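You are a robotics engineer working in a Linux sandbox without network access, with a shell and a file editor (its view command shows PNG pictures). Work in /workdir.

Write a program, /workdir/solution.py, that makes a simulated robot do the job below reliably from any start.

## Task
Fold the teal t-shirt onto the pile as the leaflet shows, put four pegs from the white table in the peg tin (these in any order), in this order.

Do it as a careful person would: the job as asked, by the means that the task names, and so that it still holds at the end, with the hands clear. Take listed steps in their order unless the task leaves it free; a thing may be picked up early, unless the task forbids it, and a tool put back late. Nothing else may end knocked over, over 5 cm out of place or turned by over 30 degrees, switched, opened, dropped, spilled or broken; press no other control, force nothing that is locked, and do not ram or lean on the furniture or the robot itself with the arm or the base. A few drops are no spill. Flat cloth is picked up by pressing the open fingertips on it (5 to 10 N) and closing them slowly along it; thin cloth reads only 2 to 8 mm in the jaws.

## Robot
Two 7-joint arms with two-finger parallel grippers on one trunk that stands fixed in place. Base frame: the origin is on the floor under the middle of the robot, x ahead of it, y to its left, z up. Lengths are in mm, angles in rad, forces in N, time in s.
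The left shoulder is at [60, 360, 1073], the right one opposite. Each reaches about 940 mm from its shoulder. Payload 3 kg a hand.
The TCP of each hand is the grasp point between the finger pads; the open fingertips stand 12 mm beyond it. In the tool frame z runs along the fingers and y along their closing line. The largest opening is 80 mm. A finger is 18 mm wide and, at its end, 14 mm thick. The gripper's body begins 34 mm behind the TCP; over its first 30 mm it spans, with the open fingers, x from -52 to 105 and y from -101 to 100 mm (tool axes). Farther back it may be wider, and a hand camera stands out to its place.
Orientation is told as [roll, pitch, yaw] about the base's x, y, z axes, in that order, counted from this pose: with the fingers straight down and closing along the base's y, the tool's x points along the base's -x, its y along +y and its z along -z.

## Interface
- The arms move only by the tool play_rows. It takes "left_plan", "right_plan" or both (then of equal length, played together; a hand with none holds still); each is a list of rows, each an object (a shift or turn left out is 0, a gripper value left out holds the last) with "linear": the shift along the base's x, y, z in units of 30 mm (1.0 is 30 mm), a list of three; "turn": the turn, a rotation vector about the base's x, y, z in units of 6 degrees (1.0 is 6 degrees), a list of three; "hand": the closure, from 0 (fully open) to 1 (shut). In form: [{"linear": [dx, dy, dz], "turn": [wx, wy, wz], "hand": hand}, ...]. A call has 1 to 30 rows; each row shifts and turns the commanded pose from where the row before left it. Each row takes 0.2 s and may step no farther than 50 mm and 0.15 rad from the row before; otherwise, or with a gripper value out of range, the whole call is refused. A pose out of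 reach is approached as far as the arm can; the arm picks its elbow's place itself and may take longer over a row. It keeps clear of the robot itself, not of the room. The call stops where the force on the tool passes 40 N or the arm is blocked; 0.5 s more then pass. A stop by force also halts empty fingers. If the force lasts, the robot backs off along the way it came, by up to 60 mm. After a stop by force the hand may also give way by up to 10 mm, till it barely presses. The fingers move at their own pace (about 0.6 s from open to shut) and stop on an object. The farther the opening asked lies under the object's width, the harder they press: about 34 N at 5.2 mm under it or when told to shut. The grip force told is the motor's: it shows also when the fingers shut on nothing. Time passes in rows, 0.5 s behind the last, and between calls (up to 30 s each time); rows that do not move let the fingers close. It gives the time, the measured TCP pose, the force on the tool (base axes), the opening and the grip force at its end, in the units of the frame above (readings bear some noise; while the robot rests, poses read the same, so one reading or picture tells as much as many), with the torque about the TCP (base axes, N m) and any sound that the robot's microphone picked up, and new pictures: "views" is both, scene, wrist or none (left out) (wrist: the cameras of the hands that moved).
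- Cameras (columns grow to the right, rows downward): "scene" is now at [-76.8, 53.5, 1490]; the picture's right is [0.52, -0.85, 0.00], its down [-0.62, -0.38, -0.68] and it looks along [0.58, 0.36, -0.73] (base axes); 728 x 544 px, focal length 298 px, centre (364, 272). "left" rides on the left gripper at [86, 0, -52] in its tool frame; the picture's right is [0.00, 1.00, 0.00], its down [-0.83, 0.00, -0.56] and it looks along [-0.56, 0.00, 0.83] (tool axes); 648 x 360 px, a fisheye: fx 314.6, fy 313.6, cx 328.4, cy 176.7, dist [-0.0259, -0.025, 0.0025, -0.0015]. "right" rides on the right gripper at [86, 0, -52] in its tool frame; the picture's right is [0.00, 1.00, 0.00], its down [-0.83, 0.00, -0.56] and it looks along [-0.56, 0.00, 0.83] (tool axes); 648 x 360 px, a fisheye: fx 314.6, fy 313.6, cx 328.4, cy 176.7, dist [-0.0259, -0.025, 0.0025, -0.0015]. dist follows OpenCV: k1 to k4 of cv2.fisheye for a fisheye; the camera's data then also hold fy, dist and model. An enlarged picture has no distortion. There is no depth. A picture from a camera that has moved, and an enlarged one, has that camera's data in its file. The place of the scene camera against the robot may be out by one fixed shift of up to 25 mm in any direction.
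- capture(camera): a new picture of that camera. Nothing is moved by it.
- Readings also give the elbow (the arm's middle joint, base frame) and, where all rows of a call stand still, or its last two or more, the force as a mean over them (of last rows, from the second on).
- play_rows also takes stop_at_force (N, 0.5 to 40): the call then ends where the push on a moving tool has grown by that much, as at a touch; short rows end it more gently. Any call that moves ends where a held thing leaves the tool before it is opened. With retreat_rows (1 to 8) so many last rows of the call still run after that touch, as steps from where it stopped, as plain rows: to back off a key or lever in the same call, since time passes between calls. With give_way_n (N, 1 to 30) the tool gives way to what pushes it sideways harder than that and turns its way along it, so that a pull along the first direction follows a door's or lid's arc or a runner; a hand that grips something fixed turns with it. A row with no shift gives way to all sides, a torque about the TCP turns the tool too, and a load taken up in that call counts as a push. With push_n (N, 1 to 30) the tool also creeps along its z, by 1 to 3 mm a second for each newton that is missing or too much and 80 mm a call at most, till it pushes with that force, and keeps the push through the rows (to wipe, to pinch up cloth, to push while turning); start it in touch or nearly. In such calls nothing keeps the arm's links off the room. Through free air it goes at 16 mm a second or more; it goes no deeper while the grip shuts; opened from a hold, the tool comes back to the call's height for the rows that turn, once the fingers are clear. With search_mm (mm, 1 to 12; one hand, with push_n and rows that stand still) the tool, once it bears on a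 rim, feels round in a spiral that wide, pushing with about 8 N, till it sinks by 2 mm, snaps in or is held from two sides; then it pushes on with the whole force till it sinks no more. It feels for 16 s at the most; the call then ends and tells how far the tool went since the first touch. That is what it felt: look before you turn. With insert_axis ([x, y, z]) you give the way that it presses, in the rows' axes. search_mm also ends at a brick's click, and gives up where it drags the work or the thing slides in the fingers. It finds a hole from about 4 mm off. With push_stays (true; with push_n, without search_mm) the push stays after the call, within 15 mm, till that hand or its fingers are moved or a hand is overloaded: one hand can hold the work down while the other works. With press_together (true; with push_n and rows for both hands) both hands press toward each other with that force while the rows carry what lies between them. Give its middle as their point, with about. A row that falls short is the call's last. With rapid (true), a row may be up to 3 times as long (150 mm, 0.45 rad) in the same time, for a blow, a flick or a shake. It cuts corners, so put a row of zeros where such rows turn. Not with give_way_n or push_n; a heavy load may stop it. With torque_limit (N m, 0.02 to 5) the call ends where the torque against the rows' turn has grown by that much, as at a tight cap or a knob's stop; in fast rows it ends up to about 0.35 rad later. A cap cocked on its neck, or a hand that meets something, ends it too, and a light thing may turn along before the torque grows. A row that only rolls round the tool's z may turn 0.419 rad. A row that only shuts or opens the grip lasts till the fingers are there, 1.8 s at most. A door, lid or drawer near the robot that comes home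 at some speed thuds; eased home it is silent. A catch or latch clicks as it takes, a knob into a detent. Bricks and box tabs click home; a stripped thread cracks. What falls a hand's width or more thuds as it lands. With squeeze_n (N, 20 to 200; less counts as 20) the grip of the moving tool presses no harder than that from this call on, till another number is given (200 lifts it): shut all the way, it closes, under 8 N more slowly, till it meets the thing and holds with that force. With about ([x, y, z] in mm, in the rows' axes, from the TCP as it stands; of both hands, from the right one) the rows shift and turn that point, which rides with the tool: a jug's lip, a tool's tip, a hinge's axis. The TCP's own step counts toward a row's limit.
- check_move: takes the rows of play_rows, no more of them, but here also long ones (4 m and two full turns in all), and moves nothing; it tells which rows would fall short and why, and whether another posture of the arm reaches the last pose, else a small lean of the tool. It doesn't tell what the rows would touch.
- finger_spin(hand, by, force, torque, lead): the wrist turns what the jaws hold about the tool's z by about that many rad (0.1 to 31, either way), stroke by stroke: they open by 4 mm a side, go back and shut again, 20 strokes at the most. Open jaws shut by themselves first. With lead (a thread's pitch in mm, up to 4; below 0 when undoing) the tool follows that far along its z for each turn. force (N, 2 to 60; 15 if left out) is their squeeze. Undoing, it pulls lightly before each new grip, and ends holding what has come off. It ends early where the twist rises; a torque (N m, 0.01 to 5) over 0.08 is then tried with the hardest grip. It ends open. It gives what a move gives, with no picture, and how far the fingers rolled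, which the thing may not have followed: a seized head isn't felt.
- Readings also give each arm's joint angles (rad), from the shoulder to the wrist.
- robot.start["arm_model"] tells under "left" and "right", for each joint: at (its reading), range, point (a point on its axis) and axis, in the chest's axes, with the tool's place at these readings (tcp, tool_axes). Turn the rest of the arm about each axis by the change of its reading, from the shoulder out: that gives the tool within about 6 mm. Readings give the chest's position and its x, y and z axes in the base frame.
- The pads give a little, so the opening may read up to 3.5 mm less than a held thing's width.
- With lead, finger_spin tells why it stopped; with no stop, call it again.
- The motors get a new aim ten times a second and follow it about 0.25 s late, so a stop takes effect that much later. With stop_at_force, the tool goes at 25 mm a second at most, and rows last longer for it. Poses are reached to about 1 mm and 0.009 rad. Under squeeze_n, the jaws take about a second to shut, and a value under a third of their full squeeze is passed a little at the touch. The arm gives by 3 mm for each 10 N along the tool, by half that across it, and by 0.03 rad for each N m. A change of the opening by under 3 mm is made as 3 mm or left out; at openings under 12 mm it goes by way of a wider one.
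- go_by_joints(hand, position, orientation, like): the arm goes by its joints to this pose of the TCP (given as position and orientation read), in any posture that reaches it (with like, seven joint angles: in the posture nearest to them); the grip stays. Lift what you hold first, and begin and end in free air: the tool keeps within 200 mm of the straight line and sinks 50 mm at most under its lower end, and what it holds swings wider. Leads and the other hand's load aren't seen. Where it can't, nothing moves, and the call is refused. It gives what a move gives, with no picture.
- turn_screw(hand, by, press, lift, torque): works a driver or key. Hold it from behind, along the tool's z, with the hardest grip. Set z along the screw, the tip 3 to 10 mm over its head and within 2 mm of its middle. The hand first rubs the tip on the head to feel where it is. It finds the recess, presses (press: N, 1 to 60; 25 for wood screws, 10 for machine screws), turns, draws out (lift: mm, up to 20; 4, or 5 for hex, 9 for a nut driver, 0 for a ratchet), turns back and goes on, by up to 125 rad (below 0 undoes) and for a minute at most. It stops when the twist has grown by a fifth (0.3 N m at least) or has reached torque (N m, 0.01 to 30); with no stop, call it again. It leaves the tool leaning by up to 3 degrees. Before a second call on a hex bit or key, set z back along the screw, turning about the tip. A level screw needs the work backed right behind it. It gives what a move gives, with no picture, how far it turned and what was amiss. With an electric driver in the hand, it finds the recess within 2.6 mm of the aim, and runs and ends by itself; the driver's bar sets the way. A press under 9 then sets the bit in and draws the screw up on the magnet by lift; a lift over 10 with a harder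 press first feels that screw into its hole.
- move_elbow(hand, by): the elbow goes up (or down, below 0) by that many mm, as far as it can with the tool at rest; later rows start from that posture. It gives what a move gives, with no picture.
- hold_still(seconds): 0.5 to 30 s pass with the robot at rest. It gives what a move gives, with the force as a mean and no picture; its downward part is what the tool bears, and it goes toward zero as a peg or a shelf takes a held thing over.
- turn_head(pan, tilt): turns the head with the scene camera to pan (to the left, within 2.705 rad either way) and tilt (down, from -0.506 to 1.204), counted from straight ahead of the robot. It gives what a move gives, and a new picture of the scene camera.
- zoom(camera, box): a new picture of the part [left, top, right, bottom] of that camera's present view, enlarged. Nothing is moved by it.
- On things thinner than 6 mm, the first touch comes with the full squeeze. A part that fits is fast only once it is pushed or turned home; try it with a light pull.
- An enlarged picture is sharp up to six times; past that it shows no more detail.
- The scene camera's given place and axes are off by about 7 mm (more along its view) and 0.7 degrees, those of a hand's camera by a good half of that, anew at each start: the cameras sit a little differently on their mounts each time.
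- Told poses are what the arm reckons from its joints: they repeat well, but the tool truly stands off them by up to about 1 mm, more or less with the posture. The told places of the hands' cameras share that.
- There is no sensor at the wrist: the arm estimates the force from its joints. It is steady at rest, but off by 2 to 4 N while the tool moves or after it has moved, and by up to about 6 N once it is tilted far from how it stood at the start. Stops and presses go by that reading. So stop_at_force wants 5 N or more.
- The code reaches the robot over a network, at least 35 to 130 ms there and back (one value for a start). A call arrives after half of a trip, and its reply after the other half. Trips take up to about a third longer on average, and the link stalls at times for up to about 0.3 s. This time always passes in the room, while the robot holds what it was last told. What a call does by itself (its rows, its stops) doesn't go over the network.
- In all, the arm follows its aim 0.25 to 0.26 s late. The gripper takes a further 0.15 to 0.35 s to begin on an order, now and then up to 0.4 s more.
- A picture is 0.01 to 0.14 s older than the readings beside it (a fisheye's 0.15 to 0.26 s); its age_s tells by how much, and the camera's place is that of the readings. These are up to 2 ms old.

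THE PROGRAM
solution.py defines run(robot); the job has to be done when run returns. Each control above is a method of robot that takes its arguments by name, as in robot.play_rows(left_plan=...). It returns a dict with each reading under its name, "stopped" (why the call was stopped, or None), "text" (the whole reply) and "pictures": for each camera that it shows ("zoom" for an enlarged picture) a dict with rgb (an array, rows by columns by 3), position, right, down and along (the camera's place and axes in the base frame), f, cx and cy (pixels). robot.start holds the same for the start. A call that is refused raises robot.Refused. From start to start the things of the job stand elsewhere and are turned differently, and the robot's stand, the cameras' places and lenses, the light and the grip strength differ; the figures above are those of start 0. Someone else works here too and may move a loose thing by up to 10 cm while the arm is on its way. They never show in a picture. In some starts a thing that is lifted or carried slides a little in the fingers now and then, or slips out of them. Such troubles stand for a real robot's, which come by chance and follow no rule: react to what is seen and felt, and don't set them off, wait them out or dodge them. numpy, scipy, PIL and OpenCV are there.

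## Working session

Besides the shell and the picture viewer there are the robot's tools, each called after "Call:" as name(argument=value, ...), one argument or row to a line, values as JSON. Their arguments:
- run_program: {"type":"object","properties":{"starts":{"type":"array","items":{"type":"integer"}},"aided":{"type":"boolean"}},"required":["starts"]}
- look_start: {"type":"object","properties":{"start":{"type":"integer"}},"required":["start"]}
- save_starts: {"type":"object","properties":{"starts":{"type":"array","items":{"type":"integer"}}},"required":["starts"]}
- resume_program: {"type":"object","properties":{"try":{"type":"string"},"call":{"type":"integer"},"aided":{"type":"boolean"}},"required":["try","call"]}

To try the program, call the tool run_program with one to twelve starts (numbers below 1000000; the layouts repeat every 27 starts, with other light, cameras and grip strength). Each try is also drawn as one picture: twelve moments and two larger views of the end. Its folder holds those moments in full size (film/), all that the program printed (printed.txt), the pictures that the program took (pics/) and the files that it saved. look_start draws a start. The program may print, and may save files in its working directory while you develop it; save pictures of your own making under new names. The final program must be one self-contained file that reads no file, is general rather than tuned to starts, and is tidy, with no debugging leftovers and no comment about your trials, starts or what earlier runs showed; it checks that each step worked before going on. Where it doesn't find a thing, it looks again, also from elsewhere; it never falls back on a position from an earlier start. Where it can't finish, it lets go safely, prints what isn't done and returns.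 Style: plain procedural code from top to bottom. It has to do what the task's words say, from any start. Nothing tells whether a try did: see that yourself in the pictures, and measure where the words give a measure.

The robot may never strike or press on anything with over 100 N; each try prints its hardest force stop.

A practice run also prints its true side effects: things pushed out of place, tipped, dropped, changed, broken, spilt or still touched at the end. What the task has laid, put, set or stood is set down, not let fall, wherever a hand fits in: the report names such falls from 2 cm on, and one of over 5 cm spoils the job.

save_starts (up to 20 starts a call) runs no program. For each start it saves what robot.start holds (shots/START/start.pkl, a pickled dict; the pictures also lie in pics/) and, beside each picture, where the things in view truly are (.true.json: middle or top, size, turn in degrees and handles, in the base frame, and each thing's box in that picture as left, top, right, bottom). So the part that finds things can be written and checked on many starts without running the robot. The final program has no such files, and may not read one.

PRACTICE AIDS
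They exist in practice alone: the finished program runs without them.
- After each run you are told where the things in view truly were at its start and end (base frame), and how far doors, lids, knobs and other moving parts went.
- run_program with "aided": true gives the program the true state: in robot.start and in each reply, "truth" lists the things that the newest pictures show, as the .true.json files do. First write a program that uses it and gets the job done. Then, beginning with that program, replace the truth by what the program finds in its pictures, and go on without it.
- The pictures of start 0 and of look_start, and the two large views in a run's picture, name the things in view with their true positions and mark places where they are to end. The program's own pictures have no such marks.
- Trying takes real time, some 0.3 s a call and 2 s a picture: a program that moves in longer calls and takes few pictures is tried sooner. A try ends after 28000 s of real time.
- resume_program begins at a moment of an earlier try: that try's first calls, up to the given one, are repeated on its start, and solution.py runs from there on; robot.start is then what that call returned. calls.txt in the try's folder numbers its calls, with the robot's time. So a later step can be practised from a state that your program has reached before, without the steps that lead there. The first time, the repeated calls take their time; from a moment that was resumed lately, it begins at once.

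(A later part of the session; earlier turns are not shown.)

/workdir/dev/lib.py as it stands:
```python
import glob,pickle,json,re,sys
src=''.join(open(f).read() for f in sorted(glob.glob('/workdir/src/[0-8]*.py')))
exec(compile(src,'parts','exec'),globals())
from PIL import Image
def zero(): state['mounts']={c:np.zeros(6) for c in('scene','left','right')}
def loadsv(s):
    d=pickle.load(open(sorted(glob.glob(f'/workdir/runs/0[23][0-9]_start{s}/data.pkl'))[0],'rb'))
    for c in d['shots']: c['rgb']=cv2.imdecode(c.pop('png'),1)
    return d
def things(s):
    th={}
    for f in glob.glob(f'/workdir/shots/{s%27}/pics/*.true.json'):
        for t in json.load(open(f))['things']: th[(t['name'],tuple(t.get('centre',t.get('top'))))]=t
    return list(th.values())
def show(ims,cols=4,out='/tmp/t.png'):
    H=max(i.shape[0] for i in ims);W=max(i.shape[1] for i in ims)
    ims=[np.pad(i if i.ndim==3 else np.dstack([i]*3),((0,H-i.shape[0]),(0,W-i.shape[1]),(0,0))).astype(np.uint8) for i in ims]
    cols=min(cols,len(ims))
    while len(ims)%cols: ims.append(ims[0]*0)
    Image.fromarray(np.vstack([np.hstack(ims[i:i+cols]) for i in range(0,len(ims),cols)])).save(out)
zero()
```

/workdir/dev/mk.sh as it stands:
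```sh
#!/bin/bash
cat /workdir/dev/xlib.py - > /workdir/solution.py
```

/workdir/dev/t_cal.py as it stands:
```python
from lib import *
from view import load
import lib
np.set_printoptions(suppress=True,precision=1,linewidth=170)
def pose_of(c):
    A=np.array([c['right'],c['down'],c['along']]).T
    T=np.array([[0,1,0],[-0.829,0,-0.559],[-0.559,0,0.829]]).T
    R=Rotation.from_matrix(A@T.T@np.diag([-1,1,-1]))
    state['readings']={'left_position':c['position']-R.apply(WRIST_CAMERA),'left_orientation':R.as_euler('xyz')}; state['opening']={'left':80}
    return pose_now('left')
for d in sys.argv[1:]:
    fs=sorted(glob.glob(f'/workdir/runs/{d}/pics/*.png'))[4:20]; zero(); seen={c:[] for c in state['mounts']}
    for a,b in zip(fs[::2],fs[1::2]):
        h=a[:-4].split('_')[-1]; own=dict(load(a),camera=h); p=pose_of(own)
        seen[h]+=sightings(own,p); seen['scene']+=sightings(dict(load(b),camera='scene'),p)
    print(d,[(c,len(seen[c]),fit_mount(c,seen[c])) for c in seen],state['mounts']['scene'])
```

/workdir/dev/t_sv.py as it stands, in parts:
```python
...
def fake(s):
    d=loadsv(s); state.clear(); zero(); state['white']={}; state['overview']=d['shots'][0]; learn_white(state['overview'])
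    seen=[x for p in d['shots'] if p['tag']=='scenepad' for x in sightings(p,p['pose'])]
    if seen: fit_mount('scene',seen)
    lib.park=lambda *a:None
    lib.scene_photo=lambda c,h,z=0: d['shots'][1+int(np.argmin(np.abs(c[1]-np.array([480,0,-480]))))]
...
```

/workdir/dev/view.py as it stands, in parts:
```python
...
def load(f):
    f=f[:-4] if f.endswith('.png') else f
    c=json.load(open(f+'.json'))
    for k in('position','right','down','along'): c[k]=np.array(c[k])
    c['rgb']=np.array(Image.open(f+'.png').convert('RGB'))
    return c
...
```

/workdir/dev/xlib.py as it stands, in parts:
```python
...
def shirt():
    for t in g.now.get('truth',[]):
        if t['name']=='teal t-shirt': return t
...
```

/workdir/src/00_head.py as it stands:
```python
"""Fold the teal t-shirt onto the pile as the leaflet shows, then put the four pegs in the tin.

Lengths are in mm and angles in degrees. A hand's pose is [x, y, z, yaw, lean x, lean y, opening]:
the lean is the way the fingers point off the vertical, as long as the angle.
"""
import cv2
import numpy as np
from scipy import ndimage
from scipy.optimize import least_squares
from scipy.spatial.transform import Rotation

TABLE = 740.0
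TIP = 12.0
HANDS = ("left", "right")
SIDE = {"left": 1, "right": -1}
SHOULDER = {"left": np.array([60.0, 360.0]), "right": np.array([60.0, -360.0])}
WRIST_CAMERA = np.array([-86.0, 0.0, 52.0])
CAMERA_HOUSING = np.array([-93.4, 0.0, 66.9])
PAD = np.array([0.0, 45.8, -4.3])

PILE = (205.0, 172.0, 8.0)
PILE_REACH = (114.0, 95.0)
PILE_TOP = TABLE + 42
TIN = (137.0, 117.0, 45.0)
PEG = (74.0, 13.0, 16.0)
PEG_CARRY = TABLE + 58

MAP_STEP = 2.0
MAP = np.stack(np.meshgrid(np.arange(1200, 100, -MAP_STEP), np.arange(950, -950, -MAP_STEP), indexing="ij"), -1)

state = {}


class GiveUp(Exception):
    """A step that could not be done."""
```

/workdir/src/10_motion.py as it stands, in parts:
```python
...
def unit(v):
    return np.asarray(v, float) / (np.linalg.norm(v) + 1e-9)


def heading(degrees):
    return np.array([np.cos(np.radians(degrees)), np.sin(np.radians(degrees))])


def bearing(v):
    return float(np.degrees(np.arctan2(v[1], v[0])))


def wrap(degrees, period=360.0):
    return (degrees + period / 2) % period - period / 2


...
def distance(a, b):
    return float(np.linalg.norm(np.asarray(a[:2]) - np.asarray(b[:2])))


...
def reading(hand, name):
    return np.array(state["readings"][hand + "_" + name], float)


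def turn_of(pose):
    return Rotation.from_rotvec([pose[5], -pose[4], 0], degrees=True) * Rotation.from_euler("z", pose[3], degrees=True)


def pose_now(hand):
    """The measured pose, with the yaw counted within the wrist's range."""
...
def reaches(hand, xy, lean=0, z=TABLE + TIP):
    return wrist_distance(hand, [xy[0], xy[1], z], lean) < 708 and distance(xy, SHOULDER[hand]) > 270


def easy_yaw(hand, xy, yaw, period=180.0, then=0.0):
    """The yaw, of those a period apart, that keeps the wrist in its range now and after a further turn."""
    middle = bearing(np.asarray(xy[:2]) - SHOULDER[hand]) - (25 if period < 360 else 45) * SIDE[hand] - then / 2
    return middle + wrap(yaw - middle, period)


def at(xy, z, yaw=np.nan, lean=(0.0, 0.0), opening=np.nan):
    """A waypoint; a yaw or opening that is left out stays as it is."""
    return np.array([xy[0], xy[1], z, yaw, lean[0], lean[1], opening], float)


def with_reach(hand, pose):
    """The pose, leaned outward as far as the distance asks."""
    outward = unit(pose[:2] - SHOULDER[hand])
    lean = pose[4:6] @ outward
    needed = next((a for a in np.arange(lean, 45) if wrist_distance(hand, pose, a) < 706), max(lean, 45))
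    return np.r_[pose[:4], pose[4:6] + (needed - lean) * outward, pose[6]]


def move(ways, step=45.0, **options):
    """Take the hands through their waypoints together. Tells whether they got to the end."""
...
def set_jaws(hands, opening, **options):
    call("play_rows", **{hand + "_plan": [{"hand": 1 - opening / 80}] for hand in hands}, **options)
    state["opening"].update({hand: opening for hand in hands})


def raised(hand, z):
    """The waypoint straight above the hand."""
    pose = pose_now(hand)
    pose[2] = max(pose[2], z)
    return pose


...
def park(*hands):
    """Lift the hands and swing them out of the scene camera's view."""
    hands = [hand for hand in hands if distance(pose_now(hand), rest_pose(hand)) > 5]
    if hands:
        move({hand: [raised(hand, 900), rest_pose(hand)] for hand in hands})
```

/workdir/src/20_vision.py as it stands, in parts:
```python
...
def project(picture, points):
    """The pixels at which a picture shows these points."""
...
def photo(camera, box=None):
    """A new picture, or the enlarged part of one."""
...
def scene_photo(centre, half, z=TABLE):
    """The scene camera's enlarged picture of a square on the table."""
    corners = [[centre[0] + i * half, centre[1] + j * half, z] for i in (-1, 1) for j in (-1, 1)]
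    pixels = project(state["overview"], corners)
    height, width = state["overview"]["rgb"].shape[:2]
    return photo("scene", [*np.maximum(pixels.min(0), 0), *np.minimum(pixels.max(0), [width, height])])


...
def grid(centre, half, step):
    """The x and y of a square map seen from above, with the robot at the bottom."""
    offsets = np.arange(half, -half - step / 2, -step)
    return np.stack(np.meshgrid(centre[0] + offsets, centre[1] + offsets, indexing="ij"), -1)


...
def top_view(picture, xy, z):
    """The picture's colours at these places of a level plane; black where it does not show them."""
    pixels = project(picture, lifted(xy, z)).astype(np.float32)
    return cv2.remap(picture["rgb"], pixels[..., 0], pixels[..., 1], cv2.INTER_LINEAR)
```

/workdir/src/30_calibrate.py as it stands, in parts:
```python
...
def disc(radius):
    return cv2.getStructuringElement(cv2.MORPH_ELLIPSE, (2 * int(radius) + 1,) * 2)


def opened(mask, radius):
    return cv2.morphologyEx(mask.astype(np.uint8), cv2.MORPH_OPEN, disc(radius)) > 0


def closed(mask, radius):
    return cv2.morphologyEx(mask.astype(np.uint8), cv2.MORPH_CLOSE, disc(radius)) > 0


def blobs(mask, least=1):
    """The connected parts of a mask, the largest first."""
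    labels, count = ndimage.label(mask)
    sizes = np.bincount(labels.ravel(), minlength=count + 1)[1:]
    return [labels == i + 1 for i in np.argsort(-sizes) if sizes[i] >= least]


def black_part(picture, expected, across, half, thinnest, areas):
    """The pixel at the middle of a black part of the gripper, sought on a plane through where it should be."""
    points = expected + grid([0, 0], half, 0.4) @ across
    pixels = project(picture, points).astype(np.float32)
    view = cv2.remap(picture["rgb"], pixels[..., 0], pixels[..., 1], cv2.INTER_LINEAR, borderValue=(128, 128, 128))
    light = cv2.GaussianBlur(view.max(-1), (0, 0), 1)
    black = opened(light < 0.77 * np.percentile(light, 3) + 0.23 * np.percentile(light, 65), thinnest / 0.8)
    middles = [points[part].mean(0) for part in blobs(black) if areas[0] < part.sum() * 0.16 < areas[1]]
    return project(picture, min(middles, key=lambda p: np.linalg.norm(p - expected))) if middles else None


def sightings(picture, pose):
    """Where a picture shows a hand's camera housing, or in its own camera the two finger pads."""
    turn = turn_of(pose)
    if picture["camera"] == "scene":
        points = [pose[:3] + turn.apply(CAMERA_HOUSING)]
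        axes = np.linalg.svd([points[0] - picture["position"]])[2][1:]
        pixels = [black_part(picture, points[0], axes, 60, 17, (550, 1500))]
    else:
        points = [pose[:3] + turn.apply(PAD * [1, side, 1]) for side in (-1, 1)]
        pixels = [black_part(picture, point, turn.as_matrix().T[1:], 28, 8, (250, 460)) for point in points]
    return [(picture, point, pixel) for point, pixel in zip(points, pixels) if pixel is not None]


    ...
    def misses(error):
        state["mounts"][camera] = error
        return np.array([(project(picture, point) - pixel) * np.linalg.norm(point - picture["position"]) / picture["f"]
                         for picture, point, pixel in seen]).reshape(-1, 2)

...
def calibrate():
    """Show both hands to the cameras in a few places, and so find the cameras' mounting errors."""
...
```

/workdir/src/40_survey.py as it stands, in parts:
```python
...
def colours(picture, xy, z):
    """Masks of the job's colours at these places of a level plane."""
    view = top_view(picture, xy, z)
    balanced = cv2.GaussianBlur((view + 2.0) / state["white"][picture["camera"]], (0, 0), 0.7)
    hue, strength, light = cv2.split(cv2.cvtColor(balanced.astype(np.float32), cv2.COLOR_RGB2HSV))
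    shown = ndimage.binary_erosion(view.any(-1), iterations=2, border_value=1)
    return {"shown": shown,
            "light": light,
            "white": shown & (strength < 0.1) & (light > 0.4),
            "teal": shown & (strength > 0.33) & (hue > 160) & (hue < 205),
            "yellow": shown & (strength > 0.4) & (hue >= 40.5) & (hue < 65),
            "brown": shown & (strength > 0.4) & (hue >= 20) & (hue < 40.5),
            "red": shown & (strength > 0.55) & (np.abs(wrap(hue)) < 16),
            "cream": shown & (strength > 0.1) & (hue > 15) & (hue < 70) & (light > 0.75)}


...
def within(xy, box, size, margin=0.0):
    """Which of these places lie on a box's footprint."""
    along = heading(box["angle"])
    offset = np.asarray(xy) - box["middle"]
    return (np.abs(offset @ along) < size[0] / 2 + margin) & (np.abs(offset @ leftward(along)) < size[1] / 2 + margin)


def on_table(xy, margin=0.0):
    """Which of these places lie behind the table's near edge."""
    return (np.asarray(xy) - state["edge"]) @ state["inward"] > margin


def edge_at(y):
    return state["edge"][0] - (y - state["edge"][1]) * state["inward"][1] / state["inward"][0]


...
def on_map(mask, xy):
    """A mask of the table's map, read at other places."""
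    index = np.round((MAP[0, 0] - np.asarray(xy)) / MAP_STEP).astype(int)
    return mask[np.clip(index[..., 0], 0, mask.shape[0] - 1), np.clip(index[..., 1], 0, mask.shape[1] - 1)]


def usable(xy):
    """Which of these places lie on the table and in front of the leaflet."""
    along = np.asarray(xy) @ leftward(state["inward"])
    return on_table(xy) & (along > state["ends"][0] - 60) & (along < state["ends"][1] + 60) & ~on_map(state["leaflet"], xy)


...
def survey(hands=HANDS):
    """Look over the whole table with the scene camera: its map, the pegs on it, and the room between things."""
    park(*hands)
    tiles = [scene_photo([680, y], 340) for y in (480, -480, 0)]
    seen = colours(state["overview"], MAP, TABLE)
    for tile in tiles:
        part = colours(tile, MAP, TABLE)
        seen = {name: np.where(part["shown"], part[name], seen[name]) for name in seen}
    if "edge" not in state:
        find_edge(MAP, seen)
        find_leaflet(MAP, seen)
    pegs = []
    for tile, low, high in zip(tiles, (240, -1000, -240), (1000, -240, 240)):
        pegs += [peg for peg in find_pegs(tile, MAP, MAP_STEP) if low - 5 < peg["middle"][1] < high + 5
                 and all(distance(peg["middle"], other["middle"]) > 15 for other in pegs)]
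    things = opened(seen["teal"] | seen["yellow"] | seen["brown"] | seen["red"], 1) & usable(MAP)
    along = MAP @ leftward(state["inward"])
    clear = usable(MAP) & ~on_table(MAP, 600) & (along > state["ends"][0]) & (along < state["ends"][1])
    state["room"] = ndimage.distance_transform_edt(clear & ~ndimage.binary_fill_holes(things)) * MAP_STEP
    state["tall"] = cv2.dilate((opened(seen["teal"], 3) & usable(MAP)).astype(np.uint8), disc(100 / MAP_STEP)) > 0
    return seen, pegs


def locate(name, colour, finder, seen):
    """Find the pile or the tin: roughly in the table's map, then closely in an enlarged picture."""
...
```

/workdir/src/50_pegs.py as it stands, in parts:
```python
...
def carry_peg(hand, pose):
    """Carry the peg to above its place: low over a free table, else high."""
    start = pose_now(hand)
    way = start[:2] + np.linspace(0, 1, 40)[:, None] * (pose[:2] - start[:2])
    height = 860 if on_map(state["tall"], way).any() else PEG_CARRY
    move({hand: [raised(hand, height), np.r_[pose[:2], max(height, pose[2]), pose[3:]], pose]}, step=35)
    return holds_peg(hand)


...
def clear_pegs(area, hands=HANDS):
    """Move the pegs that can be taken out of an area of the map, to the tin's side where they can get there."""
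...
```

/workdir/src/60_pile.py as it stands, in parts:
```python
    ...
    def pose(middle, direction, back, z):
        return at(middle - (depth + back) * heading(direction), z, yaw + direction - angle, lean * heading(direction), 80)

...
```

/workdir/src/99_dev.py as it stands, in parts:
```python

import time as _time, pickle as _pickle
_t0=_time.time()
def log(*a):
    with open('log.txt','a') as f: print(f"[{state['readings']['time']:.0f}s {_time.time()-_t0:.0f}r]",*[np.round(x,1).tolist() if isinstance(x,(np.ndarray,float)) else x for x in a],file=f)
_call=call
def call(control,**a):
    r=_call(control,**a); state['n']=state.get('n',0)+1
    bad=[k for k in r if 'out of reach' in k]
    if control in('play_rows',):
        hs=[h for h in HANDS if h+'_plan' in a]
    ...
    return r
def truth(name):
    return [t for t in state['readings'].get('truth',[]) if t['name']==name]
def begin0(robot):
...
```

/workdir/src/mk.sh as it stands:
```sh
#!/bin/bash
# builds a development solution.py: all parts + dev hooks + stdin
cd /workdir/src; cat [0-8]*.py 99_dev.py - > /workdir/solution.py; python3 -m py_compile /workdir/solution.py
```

```bash
cd /workdir/dev; cat > /tmp/a.py <<'E'
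import sys; sys.path.insert(0,'/workdir/dev'); sys.argv=sys.argv[:1]
from t_cal import *
ims=[]
for d in ('031_start25','031_start6','031_start1'):
  row=[]
  for f in sorted(glob.glob(f'/workdir/runs/{d}/pics/*left.png'))[1:5]:
    own=dict(load(f),camera='left'); p=pose_of(own); turn=turn_of(p)
    for side in(-1,1):
        e=p[:3]+turn.apply(PAD*[1,side,1]); points=e+grid([0,0],28,0.4)@turn.as_matrix().T[1:]
        px=project(own,points).astype(np.float32); view=cv2.remap(own['rgb'],px[...,0],px[...,1],cv2.INTER_LINEAR,borderValue=(128,128,128))
        light=cv2.GaussianBlur(view.max(-1),(0,0),1)
        black=opened(light<0.77*np.percentile(light,3)+0.23*np.percentile(light,65),10)
        view=np.clip(view*1.6,0,255).astype(np.uint8); view[black&~ndimage.binary_erosion(black)]=(255,0,0); ims.append(view); row.append([int(b.sum()*.16) for b in blobs(black)])
  print(row)
show(ims,8)
E
python3 /tmp/a.py
```

```text
[[163], [140], [152, 66], [335], [84], [429], [84], [339]]
[[359], [340], [155, 34], [333], [151], [87], [137], [76]]
[[369], [371], [152], [364], [138], [164], [163], [289]]
```

View /tmp/t.png

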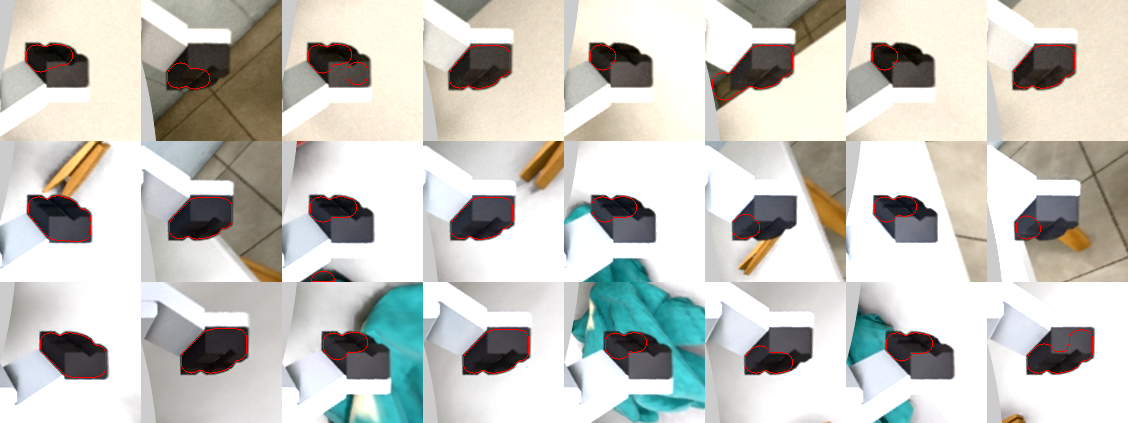

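```bash
cd /workdir/src; python3 - <<'E'
s=open('30_calibrate.py').read()
s=s.replace("def black_part(picture, expected, across, half, thinnest, areas):","def black_part(picture, expected, across, half, thinnest, areas, share):")
s=s.replace("light < 0.77 * np.percentile(light, 3) + 0.23 * np.percentile(light, 65)","light < (1 - share) * np.percentile(light, 3) + share * np.percentile(light, 65)")
s=s.replace("(550, 1500))]","(550, 1500), 0.23)]").replace("(250, 460)) for","(300, 440), 0.47) for")
open('30_calibrate.py','w').write(s)
E
cd ../dev; sed -i "s/,state\['mounts'\]\['scene'\])/,state['mounts']['left'],state['mounts']['right'])/" t_cal.py; python3 t_cal.py 031_start25 031_start1 031_start2 031_start6 031_start8 031_start9 031_start10 031_start24
```

```text
031_start25 [('scene', 8, 8), ('left', 7, 7), ('right', 7, 7)] [-1.7 -3.2  3.3  0.6  0.3  1.4] [-1.2 -1.7 -5.8  0.1 -0.2  0.3]
031_start1 [('scene', 8, 8), ('left', 8, 8), ('right', 6, 6)] [ 0.2  1.4  0.1 -0.2 -0.4 -1. ] [-1.8  1.   5.  -0.   0.1  1.2]
031_start2 [('scene', 8, 8), ('left', 8, 8), ('right', 8, 8)] [ 0.8  3.7 -0.6 -0.6 -0.  -0.6] [-3.8 -2.2 -3.2  0.3 -1.3 -0.8]
031_start6 [('scene', 8, 8), ('left', 7, 7), ('right', 6, 6)] [ 2.7 -2.2  3.4  0.4  0.7  0.1] [-2.2 -5.6 -5.7  0.8 -0.6 -0.1]
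031_start8 [('scene', 8, 8), ('left', 6, 6), ('right', 7, 7)] [-3.7  3.   2.9 -0.4 -1.4 -1.3] [-0.6 -0.4 -8.3 -0.1 -0.6 -1.2]
031_start9 [('scene', 8, 8), ('left', 8, 8), ('right', 8, 8)] [ 0.3 -1.6 -0.4  0.3 -0.7 -1.8] [-0.5 -1.   1.3  0.2 -0.1  0.1]
031_start10 [('scene', 8, 8), ('left', 8, 8), ('right', 7, 7)] [-0.6  1.7 -0.8 -0.3 -0.2 -0.3] [ 4.6  1.6 -2.  -0.3  1.4  0.9]
031_start24 [('scene', 8, 6), ('left', 8, 8), ('right', 8, 8)] [ 2.8  0.8 -2.  -0.2  0.2 -1.1] [-5.8 -1.8 -6.5  0.1  0.1  3.6]
```

```bash
cd /workdir/src; python3 - <<'E'
s=open('00_head.py').read()
s=s.replace("import least_squares","import least_squares, minimize")
s=s.replace("MAP_STEP = 2.0","""SHIRT_HALF = np.array([(0, 0), (0, 160), (266, 160), (255, 198), (335, 245), (400, 120), (453, 50), (440, 0)], float)
SHIRT_SIDE = np.concatenate([np.linspace(a, b, 24, endpoint=False) for a, b in zip(SHIRT_HALF, SHIRT_HALF[1:])])
SHIRT = np.r_[SHIRT_SIDE, SHIRT_SIDE[::-1] * [1, -1]]

MAP_STEP = 2.0""")
open('00_head.py','w').write(s)
s=open('40_survey.py').read()
s=s.replace('''"cream": shown & (strength > 0.1) & (hue > 15) & (hue < 70) & (light > 0.75)}''','''"cream": shown & (strength > 0.1) & (strength < 0.4) & (hue > 15) & (hue < 70) & (light > 0.6)}''')
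s=s.replace('''    state["tall"] = cv2.dilate((opened(seen["teal"], 3) & usable(MAP)).astype(np.uint8), disc(100 / MAP_STEP)) > 0
''','''    state["heights"] = np.select([gap_to(opened(seen["teal"], 3) & usable(MAP)) < 100,
                                  gap_to(opened(seen["red"] | seen["yellow"], 3) & usable(MAP)) < 60],
                                 [TABLE + 120, TABLE + 72], PEG_CARRY)
''')
s=s.replace('''ndimage.distance_transform_edt(clear & ~ndimage.binary_fill_holes(things)) * MAP_STEP''','''gap_to(~clear | ndimage.binary_fill_holes(things))''')
s=s.replace('''def usable(xy):''','''def gap_to(mask):
    """How far each place of the table's map is from a mask."""
    return cv2.distanceTransform((~mask).astype(np.uint8), cv2.DIST_L2, 5).clip(0, 1000) * MAP_STEP


def usable(xy):''')
open('40_survey.py','w').write(s)
s=open('50_pegs.py').read()
s=s.replace('''height = 860 if on_map(state["tall"], way).any() else PEG_CARRY''','''height = on_map(state["heights"], way).max()''')
s=s.replace('''"""Carry the peg to above its place: low over a free table, else high."""''','''"""Carry the peg to above its place, as low as the things on the way allow."""''')
open('50_pegs.py','w').write(s)
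E
cat > 70_shirt.py <<'E'

# ---------------------------------------------------------------- seeing the shirt

def shirt_mask(picture, z=TABLE + 3):
    """The part of the table's map that the shirt covers; what hangs over the edge is counted as if it lay flat."""
    over = np.maximum(0, (state["edge"] - MAP) @ state["inward"] - 10)
    seen = colours(picture, MAP + 0.6 * over[..., None] * state["inward"], z - 0.85 * over)
    teal = opened(seen["teal"] & ~state["leaflet"] & ~on_table(MAP, 620), 1)
    flower = opened(closed(seen["cream"], 6) & on_table(MAP) & (gap_to(teal) < 40), 3)
    parts = blobs(closed(teal | flower, 1), 300)
    parts = [part for part in parts if np.count_nonzero(part & teal) > 0.5 * np.count_nonzero(part)]
    state["peg_gap"] = gap_to(opened(seen["brown"], 1) & usable(MAP) & (gap_to(flower) > 20))
    return ndimage.binary_fill_holes(parts[0]) if parts else np.zeros_like(teal)


def look_at_shirt(hands=HANDS):
    """The shirt's mask from the scene camera, with these hands out of the way."""
    park(*hands)
    rough = MAP[shirt_mask(photo("scene"))]
    if not len(rough):
        raise GiveUp("the shirt is not in view")
    return shirt_mask(scene_photo((rough.min(0) + rough.max(0)) / 2, np.ptp(rough, axis=0).max() / 2 + 50))


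def laid(shape, points):
    """Where points of the shirt's pattern lie for a shape: [x, y, collar's way, way of a fold, fold's distance]."""
    points = np.asarray(points, float) - [225, 0]
    points = points - 2 * np.maximum(0, points @ heading(shape[3]) - shape[4])[..., None] * heading(shape[3])
    return shape[:2] + points @ [heading(shape[2]), heading(shape[2] + 90)]


def drawn(shape, xy):
    """Which places of a square map the shirt covers in that shape."""
    corners = ((xy[0, 0] - laid(shape, SHIRT))[:, ::-1] / (xy[0, 0, 0] - xy[1, 0, 0]) * 16).astype(np.int32)
    folded = (SHIRT - [225, 0]) @ heading(shape[3]) > shape[4]
    canvas = np.zeros(xy.shape[:2], np.uint8)
    for part in (folded, ~folded):
        if part.any():
            cv2.fillPoly(canvas, [corners[part]], 1, shift=4)
    return canvas > 0


def fit_shirt(mask, folds):
    """The shape, flat or folded once, that is most like the mask, and the share of the mask that it misses."""
    middle = MAP[mask].mean(0)
    xy = grid(middle, 360, 4)
    seen = on_map(mask, xy)

    def misfit(shape):
        return np.count_nonzero(drawn(shape, xy) ^ seen) / np.count_nonzero(seen)

    shapes = []
    for fold in folds:
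        offset = xy[drawn(np.r_[middle, 0, fold], xy)].mean(0) - middle
        shapes += [np.r_[middle - offset @ [heading(way), heading(way + 90)], way, fold] for way in range(0, 360, 12)]
    steps = np.r_[np.zeros((1, 5)), np.diag([10, 10, 5, 8, 15])]
    fits = [minimize(misfit, shape, method="Nelder-Mead", options={"initial_simplex": shape + steps, "maxfev": 250})
            for shape in sorted(shapes, key=misfit)[:12]]
    best = min(fits, key=lambda fit: fit.fun)
    return best.x, best.fun


def best_bite(mask, near, outward, yaw, window):
    """The place near a corner, farthest in its outward direction, at which both fingertips come down on cloth."""
    xy = grid(near, window, 2.0).reshape(-1, 2)
    fits = (np.linalg.norm(xy - near, axis=1) < window) & (on_map(state["peg_gap"], xy) > 32) & on_table(xy, 12)
    for offset in ((0, 0), (11, 0), (-11, 0), (0, 16), (0, -16)):
        fits &= on_map(mask, xy + np.array(offset) @ [heading(yaw), heading(yaw + 90)])
    return xy[fits][np.argmax(xy[fits] @ outward)] if fits.any() else None


def flower_shows(x, y, z):
    """Whether the flower faces the robot on the shirt that hangs by its hem from this place."""
    patch = grid([z - 300, y], 70, 2.0)
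    picture = scene_photo([x, y], 220, z - 280)
    seen = colours(picture, np.stack([np.full(patch.shape[:2], x), patch[..., 1]], -1), patch[..., 0])
    return np.mean(seen["cream"] | seen["brown"] | seen["red"]) > 0.06
E
cat > 75_spread.py <<'E'

# ---------------------------------------------------------------- taking hold of cloth

def holds_cloth(hand):
    return state["opening"][hand] == 0 and 0.8 < reading(hand, "opening") < 20


def pinch(bites, opening=28):
    """Press the open fingertips on the cloth at these poses, shut them and lift a little."""
    def above(height, jaws=np.nan):
        return {hand: [np.r_[pose[:2], pose[2] + height, pose[3:6], jaws]] for hand, pose in bites.items()}

    bites = {hand: with_reach(hand, pose) for hand, pose in bites.items()}
    move({hand: above(50, opening)[hand] + above(12)[hand] for hand in bites})
    if move(above(0), step=6):
        set_jaws(bites, 0, squeeze_n=200)
    move(above(15), step=15)
    return all(holds_cloth(hand) for hand in bites)


def let_go(*hands, opening=32):
    """Open the hands where they are and lift them."""
    set_jaws(hands, opening)
    move({hand: [raised(hand, 880)] for hand in hands}, step=35)


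def take_corner(hand, corner, outward, yaw):
    """Find a corner of the shirt again with the hand's camera, and pinch it."""
    if not reaches(hand, corner):
        yaw = bearing(corner - SHOULDER[hand])
    yaw = easy_yaw(hand, corner, yaw, 360)
    for depth in (0, 2):
        move({hand: [raised(hand, 880), at(corner, 880, yaw, opening=28)]})
        corner = best_bite(shirt_mask(photo(hand)), corner, outward, yaw, 90)
        if corner is None or not reaches(hand, corner, 22):
            return False
        if pinch({hand: at(corner - 4 * depth * outward, TABLE + TIP - depth / 2, yaw)}):
            return True
        let_go(hand)
    return False


def take_pair(corners):
    """Pinch two corners, each given with its outward direction: the left one with the left hand."""
    corners = dict(zip(HANDS, sorted(corners, key=lambda corner: -corner[0][1])))
    first, second = sorted(HANDS, key=lambda hand: corners[hand][0][0])
    return take_in_turn(first, corners[first], second, corners[second])


def take_in_turn(first, near, second, far):
    """Pinch the nearer corner, draw it aside if it is in the other arm's way, and pinch the farther one."""
    line = near[0] - far[0]
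    if not take_corner(first, *near, bearing(-line)):
        return False
    aside = 90 * SIDE[first] + np.clip(wrap(bearing(line) - 90 * SIDE[first]), -55, 55)
    if abs(wrap(aside - bearing(line))) > 3:
        place = far[0] + (np.linalg.norm(line) - 30) * heading(aside)
        move({first: [at(place, TABLE + 45, easy_yaw(first, place, aside + 180, 360))]}, step=25)
    return take_corner(second, *far, aside) and holds_cloth(first)


# ---------------------------------------------------------------- spreading the shirt

def choose_work_place():
    """Find where the spread shirt's hem can lie: clear of the other things, and within reach of both hands."""
    state["clear"] = gap_to(state["leaflet"] | within(MAP, state["tin"], TIN) | within(MAP, state["pile"], PILE, 10))
    options = np.array([(edge_at(y) + depth, y) for depth in range(200, 451, 5) for y in range(-200, 201, 10)])
    options = options[[all(reaches(hand, place + [-22, 60 * SIDE[hand]]) for hand in HANDS) for place in options]]
    if abs(bearing(state["inward"])) > 12 or not len(options):
        raise GiveUp("no part of the table is within reach of both hands")
    room = on_map(state["clear"], options[:, None] - SHIRT).min(1)
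    score = np.minimum(room, 50) + 0.25 * options[:, 0] - 0.04 * np.abs(options[:, 1])
    state["hem"] = options[np.argmax(score)]


def work_area():
    return (np.abs(MAP[..., 1] - state["hem"][1]) < 330) & (MAP[..., 0] < state["hem"][0] + 100)


def pair(x, z, width, way=90.0, y=None):
    """The two hands' poses on a line through the work place, the left hand toward that direction."""
    middle = np.array([x, state["hem"][1] if y is None else y])
    return {hand: at(middle + SIDE[hand] * width / 2 * heading(way), z, way - 90 - 90 * SIDE[hand]) for hand in HANDS}


def move_pair(waypoints, step):
    """Take both hands through these pairs of poses. Tells whether they still hold the shirt."""
    move({hand: [poses[hand] for poses in waypoints] for hand in HANDS}, step)
    return all(holds_cloth(hand) for hand in HANDS)


def trail(hand):
    """Lift the shirt clear of the table by one hand, and lay it out in a line toward that hand's side."""
    side, y = SIDE[hand], state["hem"][1]
    lanes = edge_at(y) + np.arange(150, 40, -10)
    line = np.stack([np.zeros(12), np.linspace(y - 260, y + 260, 12)], -1)
    x = max(lanes, key=lambda lane: min(90, on_map(state["clear"], line + [lane, 0]).min()))
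    start = pose_now(hand)
    move({hand: [raised(hand, 1000), at((start[:2] + [x, y]) / 2, 1300, -90 * side)]}, step=40)
    other = HANDS[hand == "left"]
    if holds_cloth(hand):
        move({hand: [at([x, y + 330 * side], 1300)]}, step=35)
        clear_pegs(work_area(), [other])
        move({hand: [at([x, y - 230 * side], 1300), at([x, y + 270 * side], 815)]}, step=35)
    return holds_cloth(hand)


def take_ends(mask):
    """Get two ends of a crumpled shirt: a tip of it, and then the tip that trails farthest behind that one."""
    points = MAP[mask]
    hand = "left" if reaches("left", points.mean(0)) else "right"
    other = HANDS[hand == "left"]
    outward = heading((160 - 55 * state["tries"]) * SIDE[hand])
    tip = best_bite(mask, points.mean(0), outward, bearing(-outward), 300)
    if tip is None or not take_corner(hand, tip, outward, bearing(-outward)) or not trail(hand):
        return False
    points = MAP[look_at_shirt([other])]
    offsets = points - pose_now(hand)[:2]
    farthest = np.argmax(np.linalg.norm(offsets, axis=1))
    outward = unit(offsets[farthest])
    return take_corner(other, points[farthest], outward, bearing(-outward)) and holds_cloth(hand)


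def hang(z, widest):
    """Lift the shirt by both hands and draw it taut between them. Gives their distance, or None if it is lost."""
    width = min(distance(pose_now("left"), pose_now("right")) - 10, widest)
    x = edge_at(state["hem"][1]) + 120
    if not move_pair([{hand: raised(hand, 800) for hand in HANDS}, pair(x + 40, 950, width), pair(x, z, width)], 35):
        return None
    slack = reading("right", "ft_force")[1] - reading("left", "ft_force")[1]
    while width < widest:
        width = min(width + 20, widest)
        if not move_pair([pair(x, z, width)], 10):
            return None
        if reading("right", "ft_force")[1] - reading("left", "ft_force")[1] > slack + 8:
            return width - 15
    return width


def lay(length, width):
    """Draw the hanging shirt over the table's edge, so that it comes to lie flat, and let it go."""
    edge, (x, y) = edge_at(state["hem"][1]), state["hem"]
    last = width
    while last > 290 and on_map(state["clear"], [[x, y + last / 2], [x, y - last / 2]]).min() < 45:
        last -= 10
    top = TABLE + length
    held = move_pair([pair(edge - 35, top + 10, width), pair(edge - 40, top - 140, width), pair(edge + 15, top - 190, width),
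                      pair(edge + 0.38 * (x - edge), (top + TABLE) / 2 - 35, width), pair(x - 140, 870, width),
                      pair(x - 25, 800, last), pair(x - 15, 780, last)], 25)
    let_go(*HANDS)
    return held


def swap_hands(width):
    """Lay the hem down pointing away from the robot and take it again the other way round."""
    x, y = edge_at(state["hem"][1]) + 200, state["hem"][1]
    if not move_pair([pair(x, 1200, width, 140, y - 170), pair(x, 900, width, 160, y + 20), pair(x, 775, width, 180, y + 150)], 30):
        return False
    near, far = (pose_now(hand)[:2] + [0, 15] for hand in HANDS)
    let_go(*HANDS)
    park("left")
    return take_in_turn("right", (near, heading(135)), "left", (far, heading(45)))


def corners_of(shape, point, outward):
    """Both of the pattern's mirrored corners as they lie, each with its outward direction."""
    ends = [laid(shape, np.array([point, point - 20 * unit(outward)]) * [1, side]) for side in (1, -1)]
    return [(corner, unit(corner - inner)) for corner, inner in ends]


def stick_out(mask, corners):
    """Whether the mask ends at each of these corners."""
    points = MAP[mask]
    nearby = [(points[np.linalg.norm(points - corner, axis=1) < 90] - corner) @ outward for corner, outward in corners]
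    return all(len(offsets) and -45 < offsets.max() < 30 for offsets in nearby)


def spread_by_hem():
    """With both hem corners in the hands, lay the shirt face down with its collar toward the robot."""
    width = hang(1200, 298)
    if width and flower_shows(*(pose_now("left")[:3] + pose_now("right")[:3]) / 2):
        width = hang(1200, 298) if swap_hands(width) else None
    return bool(width) and lay(450, width)


def put_down():
    """Lower whatever the hands still hold onto the work place and let it go."""
    for hand in HANDS:
        if holds_cloth(hand):
            place = [edge_at(state["hem"][1]) + 180, state["hem"][1] + 150 * SIDE[hand]]
            move({hand: [at(place, max(pose_now(hand)[2], 820)), at(place, 820)]}, step=35)
        if state["opening"][hand] == 0:
            let_go(hand)
        park(hand)


def spread():
    """Open the shirt step by step till it lies face down at the work place."""
    folds = [(way, far) for way in range(0, 360, 15) for far in range(0, 200, 25)] + [(0, 400)]
    for state["tries"] in range(TRIES):
        mask = look_at_shirt()
        shape, misfit = fit_shirt(mask, folds)
        hem, cuffs = corners_of(shape, np.array([0, 160]), [-1, 1]), corners_of(shape, np.array([325, 239]), [0.3, 1])
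        note(mask, shape, misfit, stick_out(mask, hem), stick_out(mask, cuffs))
        if misfit < 0.2 and stick_out(mask, hem):
            if take_pair(hem) and spread_by_hem():
                return True
        elif take_pair(cuffs) if misfit < 0.2 and stick_out(mask, cuffs) else take_ends(mask):
            width = hang(1100, 520)
            if width:
                lay(335, width)
        put_down()
    return False
E
cat >> 99_dev.py <<'E'
def note(mask,*a):
    t=truth('teal t-shirt'); t={k:t[0].get(k) for k in('own_corners','neck','lies_open','top_z')} if t else None
    log('NOTE',*a,t); state['k']=state.get('k',0)+1
    _pickle.dump(dict(mask=np.packbits(mask),a=a,t=t,edge=state['edge'],hem=state.get('hem'),n=state['n']),open('note%02d.pkl'%state['k'],'wb'))
def prep(robot):
    begin0(robot); calibrate()
    seen,pegs=survey(); locate('pile','yellow',find_pile,seen); locate('tin','red',find_tin,seen)
    choose_work_place(); log('EDGE',state['edge'],'hem',state['hem'],'pile',state['pile']['middle'],state['pile']['angle'],'tin',state['tin']['middle'])
def dump(name='state.pkl'):
    _pickle.dump({k:v for k,v in state.items() if k not in('robot','readings')},open(name,'wb')); log('DUMP',name,state['n'])
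E
./mk.sh <<'E'
TRIES=4
def run(robot):
    prep(robot); clear_pegs(work_area())
    log('spread',spread()); m=look_at_shirt(); note(m,*fit_shirt(m,[(0,400)])); dump()
E
cd ../dev; cat > /tmp/a.py <<'E'
import sys; sys.path.insert(0,'/workdir/dev')
from t_sv import *
from view import load
for s in (1,3,4,5,7,11,14,16,17,18,19,21,22,23,26):
    fake(s); seen,pegs=survey(); locate('pile','yellow',find_pile,seen); locate('tin','red',find_tin,seen); choose_work_place()
    t=time.time(); m=shirt_mask(loadsv(s)['shots'][2]); t=time.time()-t; c=MAP[m].mean(0); o=heading(160); b=best_bite(m,c,o,-20,300)
    tr=[t for t in things(s) if t['name'].startswith('teal')][0]
    print(s,state['edge'][0].round(),state['hem'],on_map(state['clear'],state['hem']-SHIRT).min().round(),m.sum()*4,b-tr['own_corners'][3][:2],round(t,2))
ims=[]; folds = [(way, far) for way in range(0, 360, 15) for far in range(0, 200, 25)] + [(0, 400)]
for s,f in((14,'007_start14/pics/028_zoom'),(19,'007_start19/pics/028_zoom'),(14,sorted(glob.glob('/workdir/runs/015_start14/pics/*zoom.png'))[-1][14:-4]),(14,sorted(glob.glob('/workdir/runs/014_start14/pics/*zoom.png'))[-1][14:-4]),(14,sorted(glob.glob('/workdir/runs/006_start14/pics/*zoom.png'))[-1][14:-4]),(7,'007_start7/pics/029_zoom')):
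    fake(s); survey(); p=dict(load('/workdir/runs/'+f),camera='scene'); m=shirt_mask(p); t=time.time(); sh,mis=fit_shirt(m,folds); print(f,sh,round(mis,3),round(time.time()-t,1),stick_out(m,corners_of(sh,np.array([0,160]),[-1,1])))
    xy=grid(MAP[m].mean(0),330,1.5); im=top_view(p,xy,743.).copy(); mm=on_map(m,xy); im[mm&~ndimage.binary_erosion(mm)]=(255,255,0)
    for q in laid(sh,SHIRT): cv2.circle(im,tuple(((xy[0,0]-q)/1.5)[::-1].astype(int).tolist()),1,(255,0,0),-1)
    ims.append(im)
show(ims,3)
E
python3 /tmp/a.py
```

```text
1 388.0 [798.  10.] 51.0 34904 [ -4. -25.] 0.17
3 440.0 [805.   0.] 85.0 36820 [-3. 15.] 0.19
4 382.0 [772.   0.] 52.0 33432 [-19. -47.] 0.19
5 399.0 [804.   0.] 86.0 35044 [49. 23.] 0.2
7 380.0 [769.  20.] 52.0 36228 [-12. -11.] 0.19
11 371.0 [771.   0.] 50.0 34820 [-16. -16.] 0.21
14 368.0 [748.   0.] 52.0 36748 [-20. -25.] 0.2
16 386.0 [741.  10.] 50.0 34420 [-8. -7.] 0.2
17 425.0 [785.   0.] 52.0 34844 [-34. -37.] 0.2
18 383.0 [728.   0.] 50.0 35776 [ -9. -13.] 0.22
19 382.0 [768.  70.] 50.0 35116 [ 1. -2.] 0.24
21 383.0 [728.   0.] 50.0 35604 [ -8. -15.] 0.22
22 477.0 [807.   0.] 66.0 35936 [-10. -11.] 0.22
23 527.0 [807.   0.] 104.0 36788 [ -3. -13.] 0.21
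26 433.0 [803.  10.] 49.0 36320 [-17. -23.] 0.22
007_start14/pics/028_zoom [732.  36. 344.  11.  60.] 0.081 0.8 True
007_start19/pics/028_zoom [814.  29.   7. 346.  -0.] 0.237 0.8 True
015_start14/pics/056_zoom [562.  26. 180.  -3. 189.] 0.082 0.8 True
014_start14/pics/034_zoom [391.   8. 199. 339.  18.] 0.139 0.7 True
006_start14/pics/031_zoom [531. -73. 181. 270.   1.] 0.447 0.7 True
007_start7/pics/029_zoom [651. -52.   5.  90.   0.] 1.381 0.7 False
```

View /tmp/t.png

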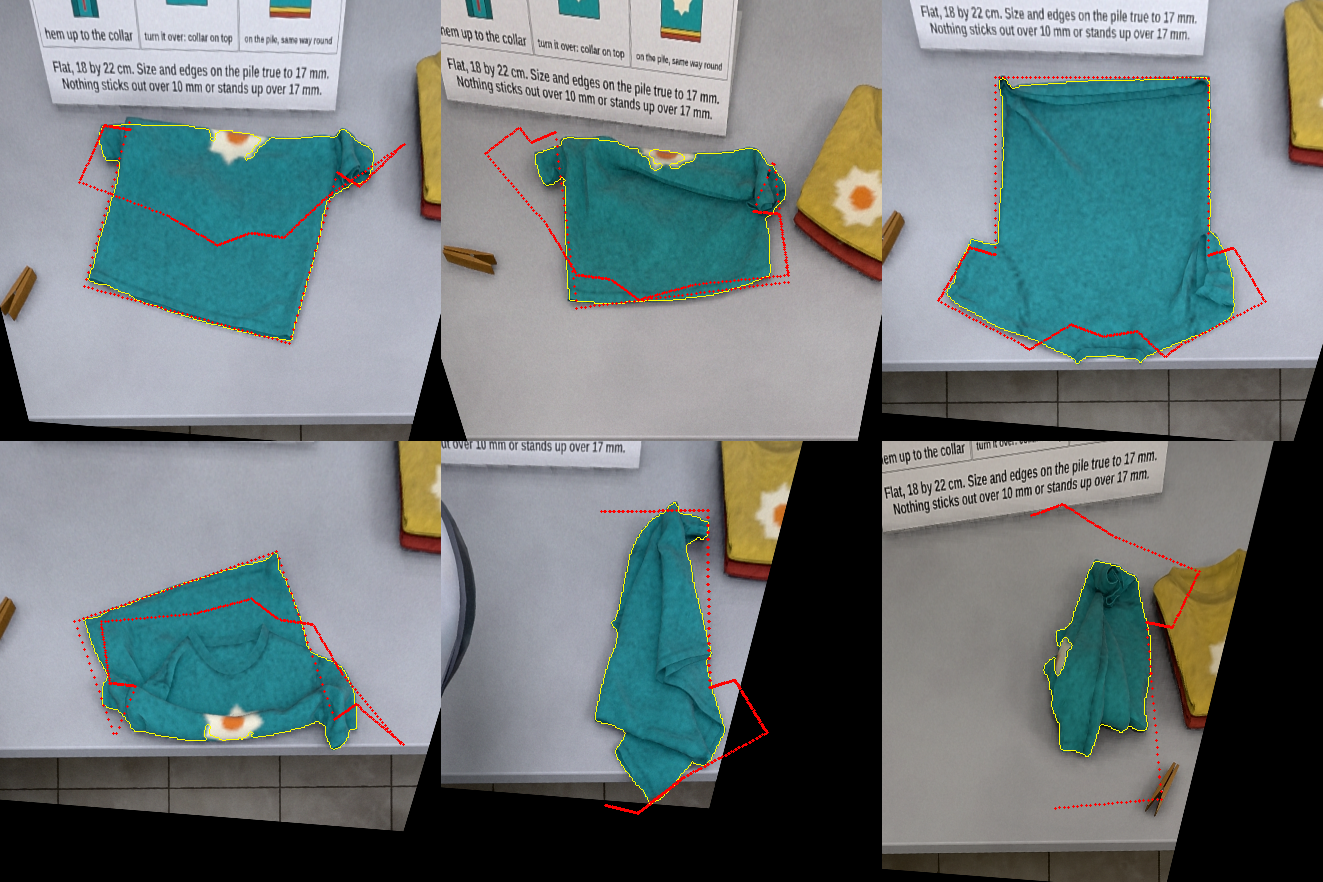

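```bash
cd /workdir/src; python3 - <<'E'
s=open('70_shirt.py').read()
s=s.replace('''    flower = opened(closed(seen["cream"], 6) & on_table(MAP) & (gap_to(teal) < 40), 3)
''','''    flower = gap_to(closed(opened(seen["cream"], 2) & on_table(MAP) & (gap_to(teal) < 40), 14)) < 6
''').replace("(gap_to(flower) > 20)","(gap_to(flower) > 10)")
open('70_shirt.py','w').write(s)
s=open('75_spread.py').read()
s=s.replace("misfit < 0.2 ","misfit < 0.25 ")
open('75_spread.py','w').write(s)
E
./mk.sh <<'E'
TRIES=4
def run(robot):
    prep(robot); clear_pegs(work_area())
    log('spread',spread()); m=look_at_shirt(); note(m,*fit_shirt(m,[(0,400)])); dump()
E
cd ../dev; python3 /tmp/a.py | tail -6
```

```text
007_start14/pics/028_zoom [734.  36. -16.  11.  59.] 0.078 0.8 True
007_start19/pics/028_zoom [811.  22. 160. 193.   3.] 0.222 0.8 True
015_start14/pics/056_zoom [562.  26. 180.  -3. 189.] 0.082 0.8 True
014_start14/pics/034_zoom [390.   9. 198. 339.  19.] 0.137 0.8 True
006_start14/pics/031_zoom [531. -73. 181. 270.   1.] 0.447 0.8 True
007_start7/pics/029_zoom [651. -50.   5.  90.   0.] 1.327 0.8 False
```

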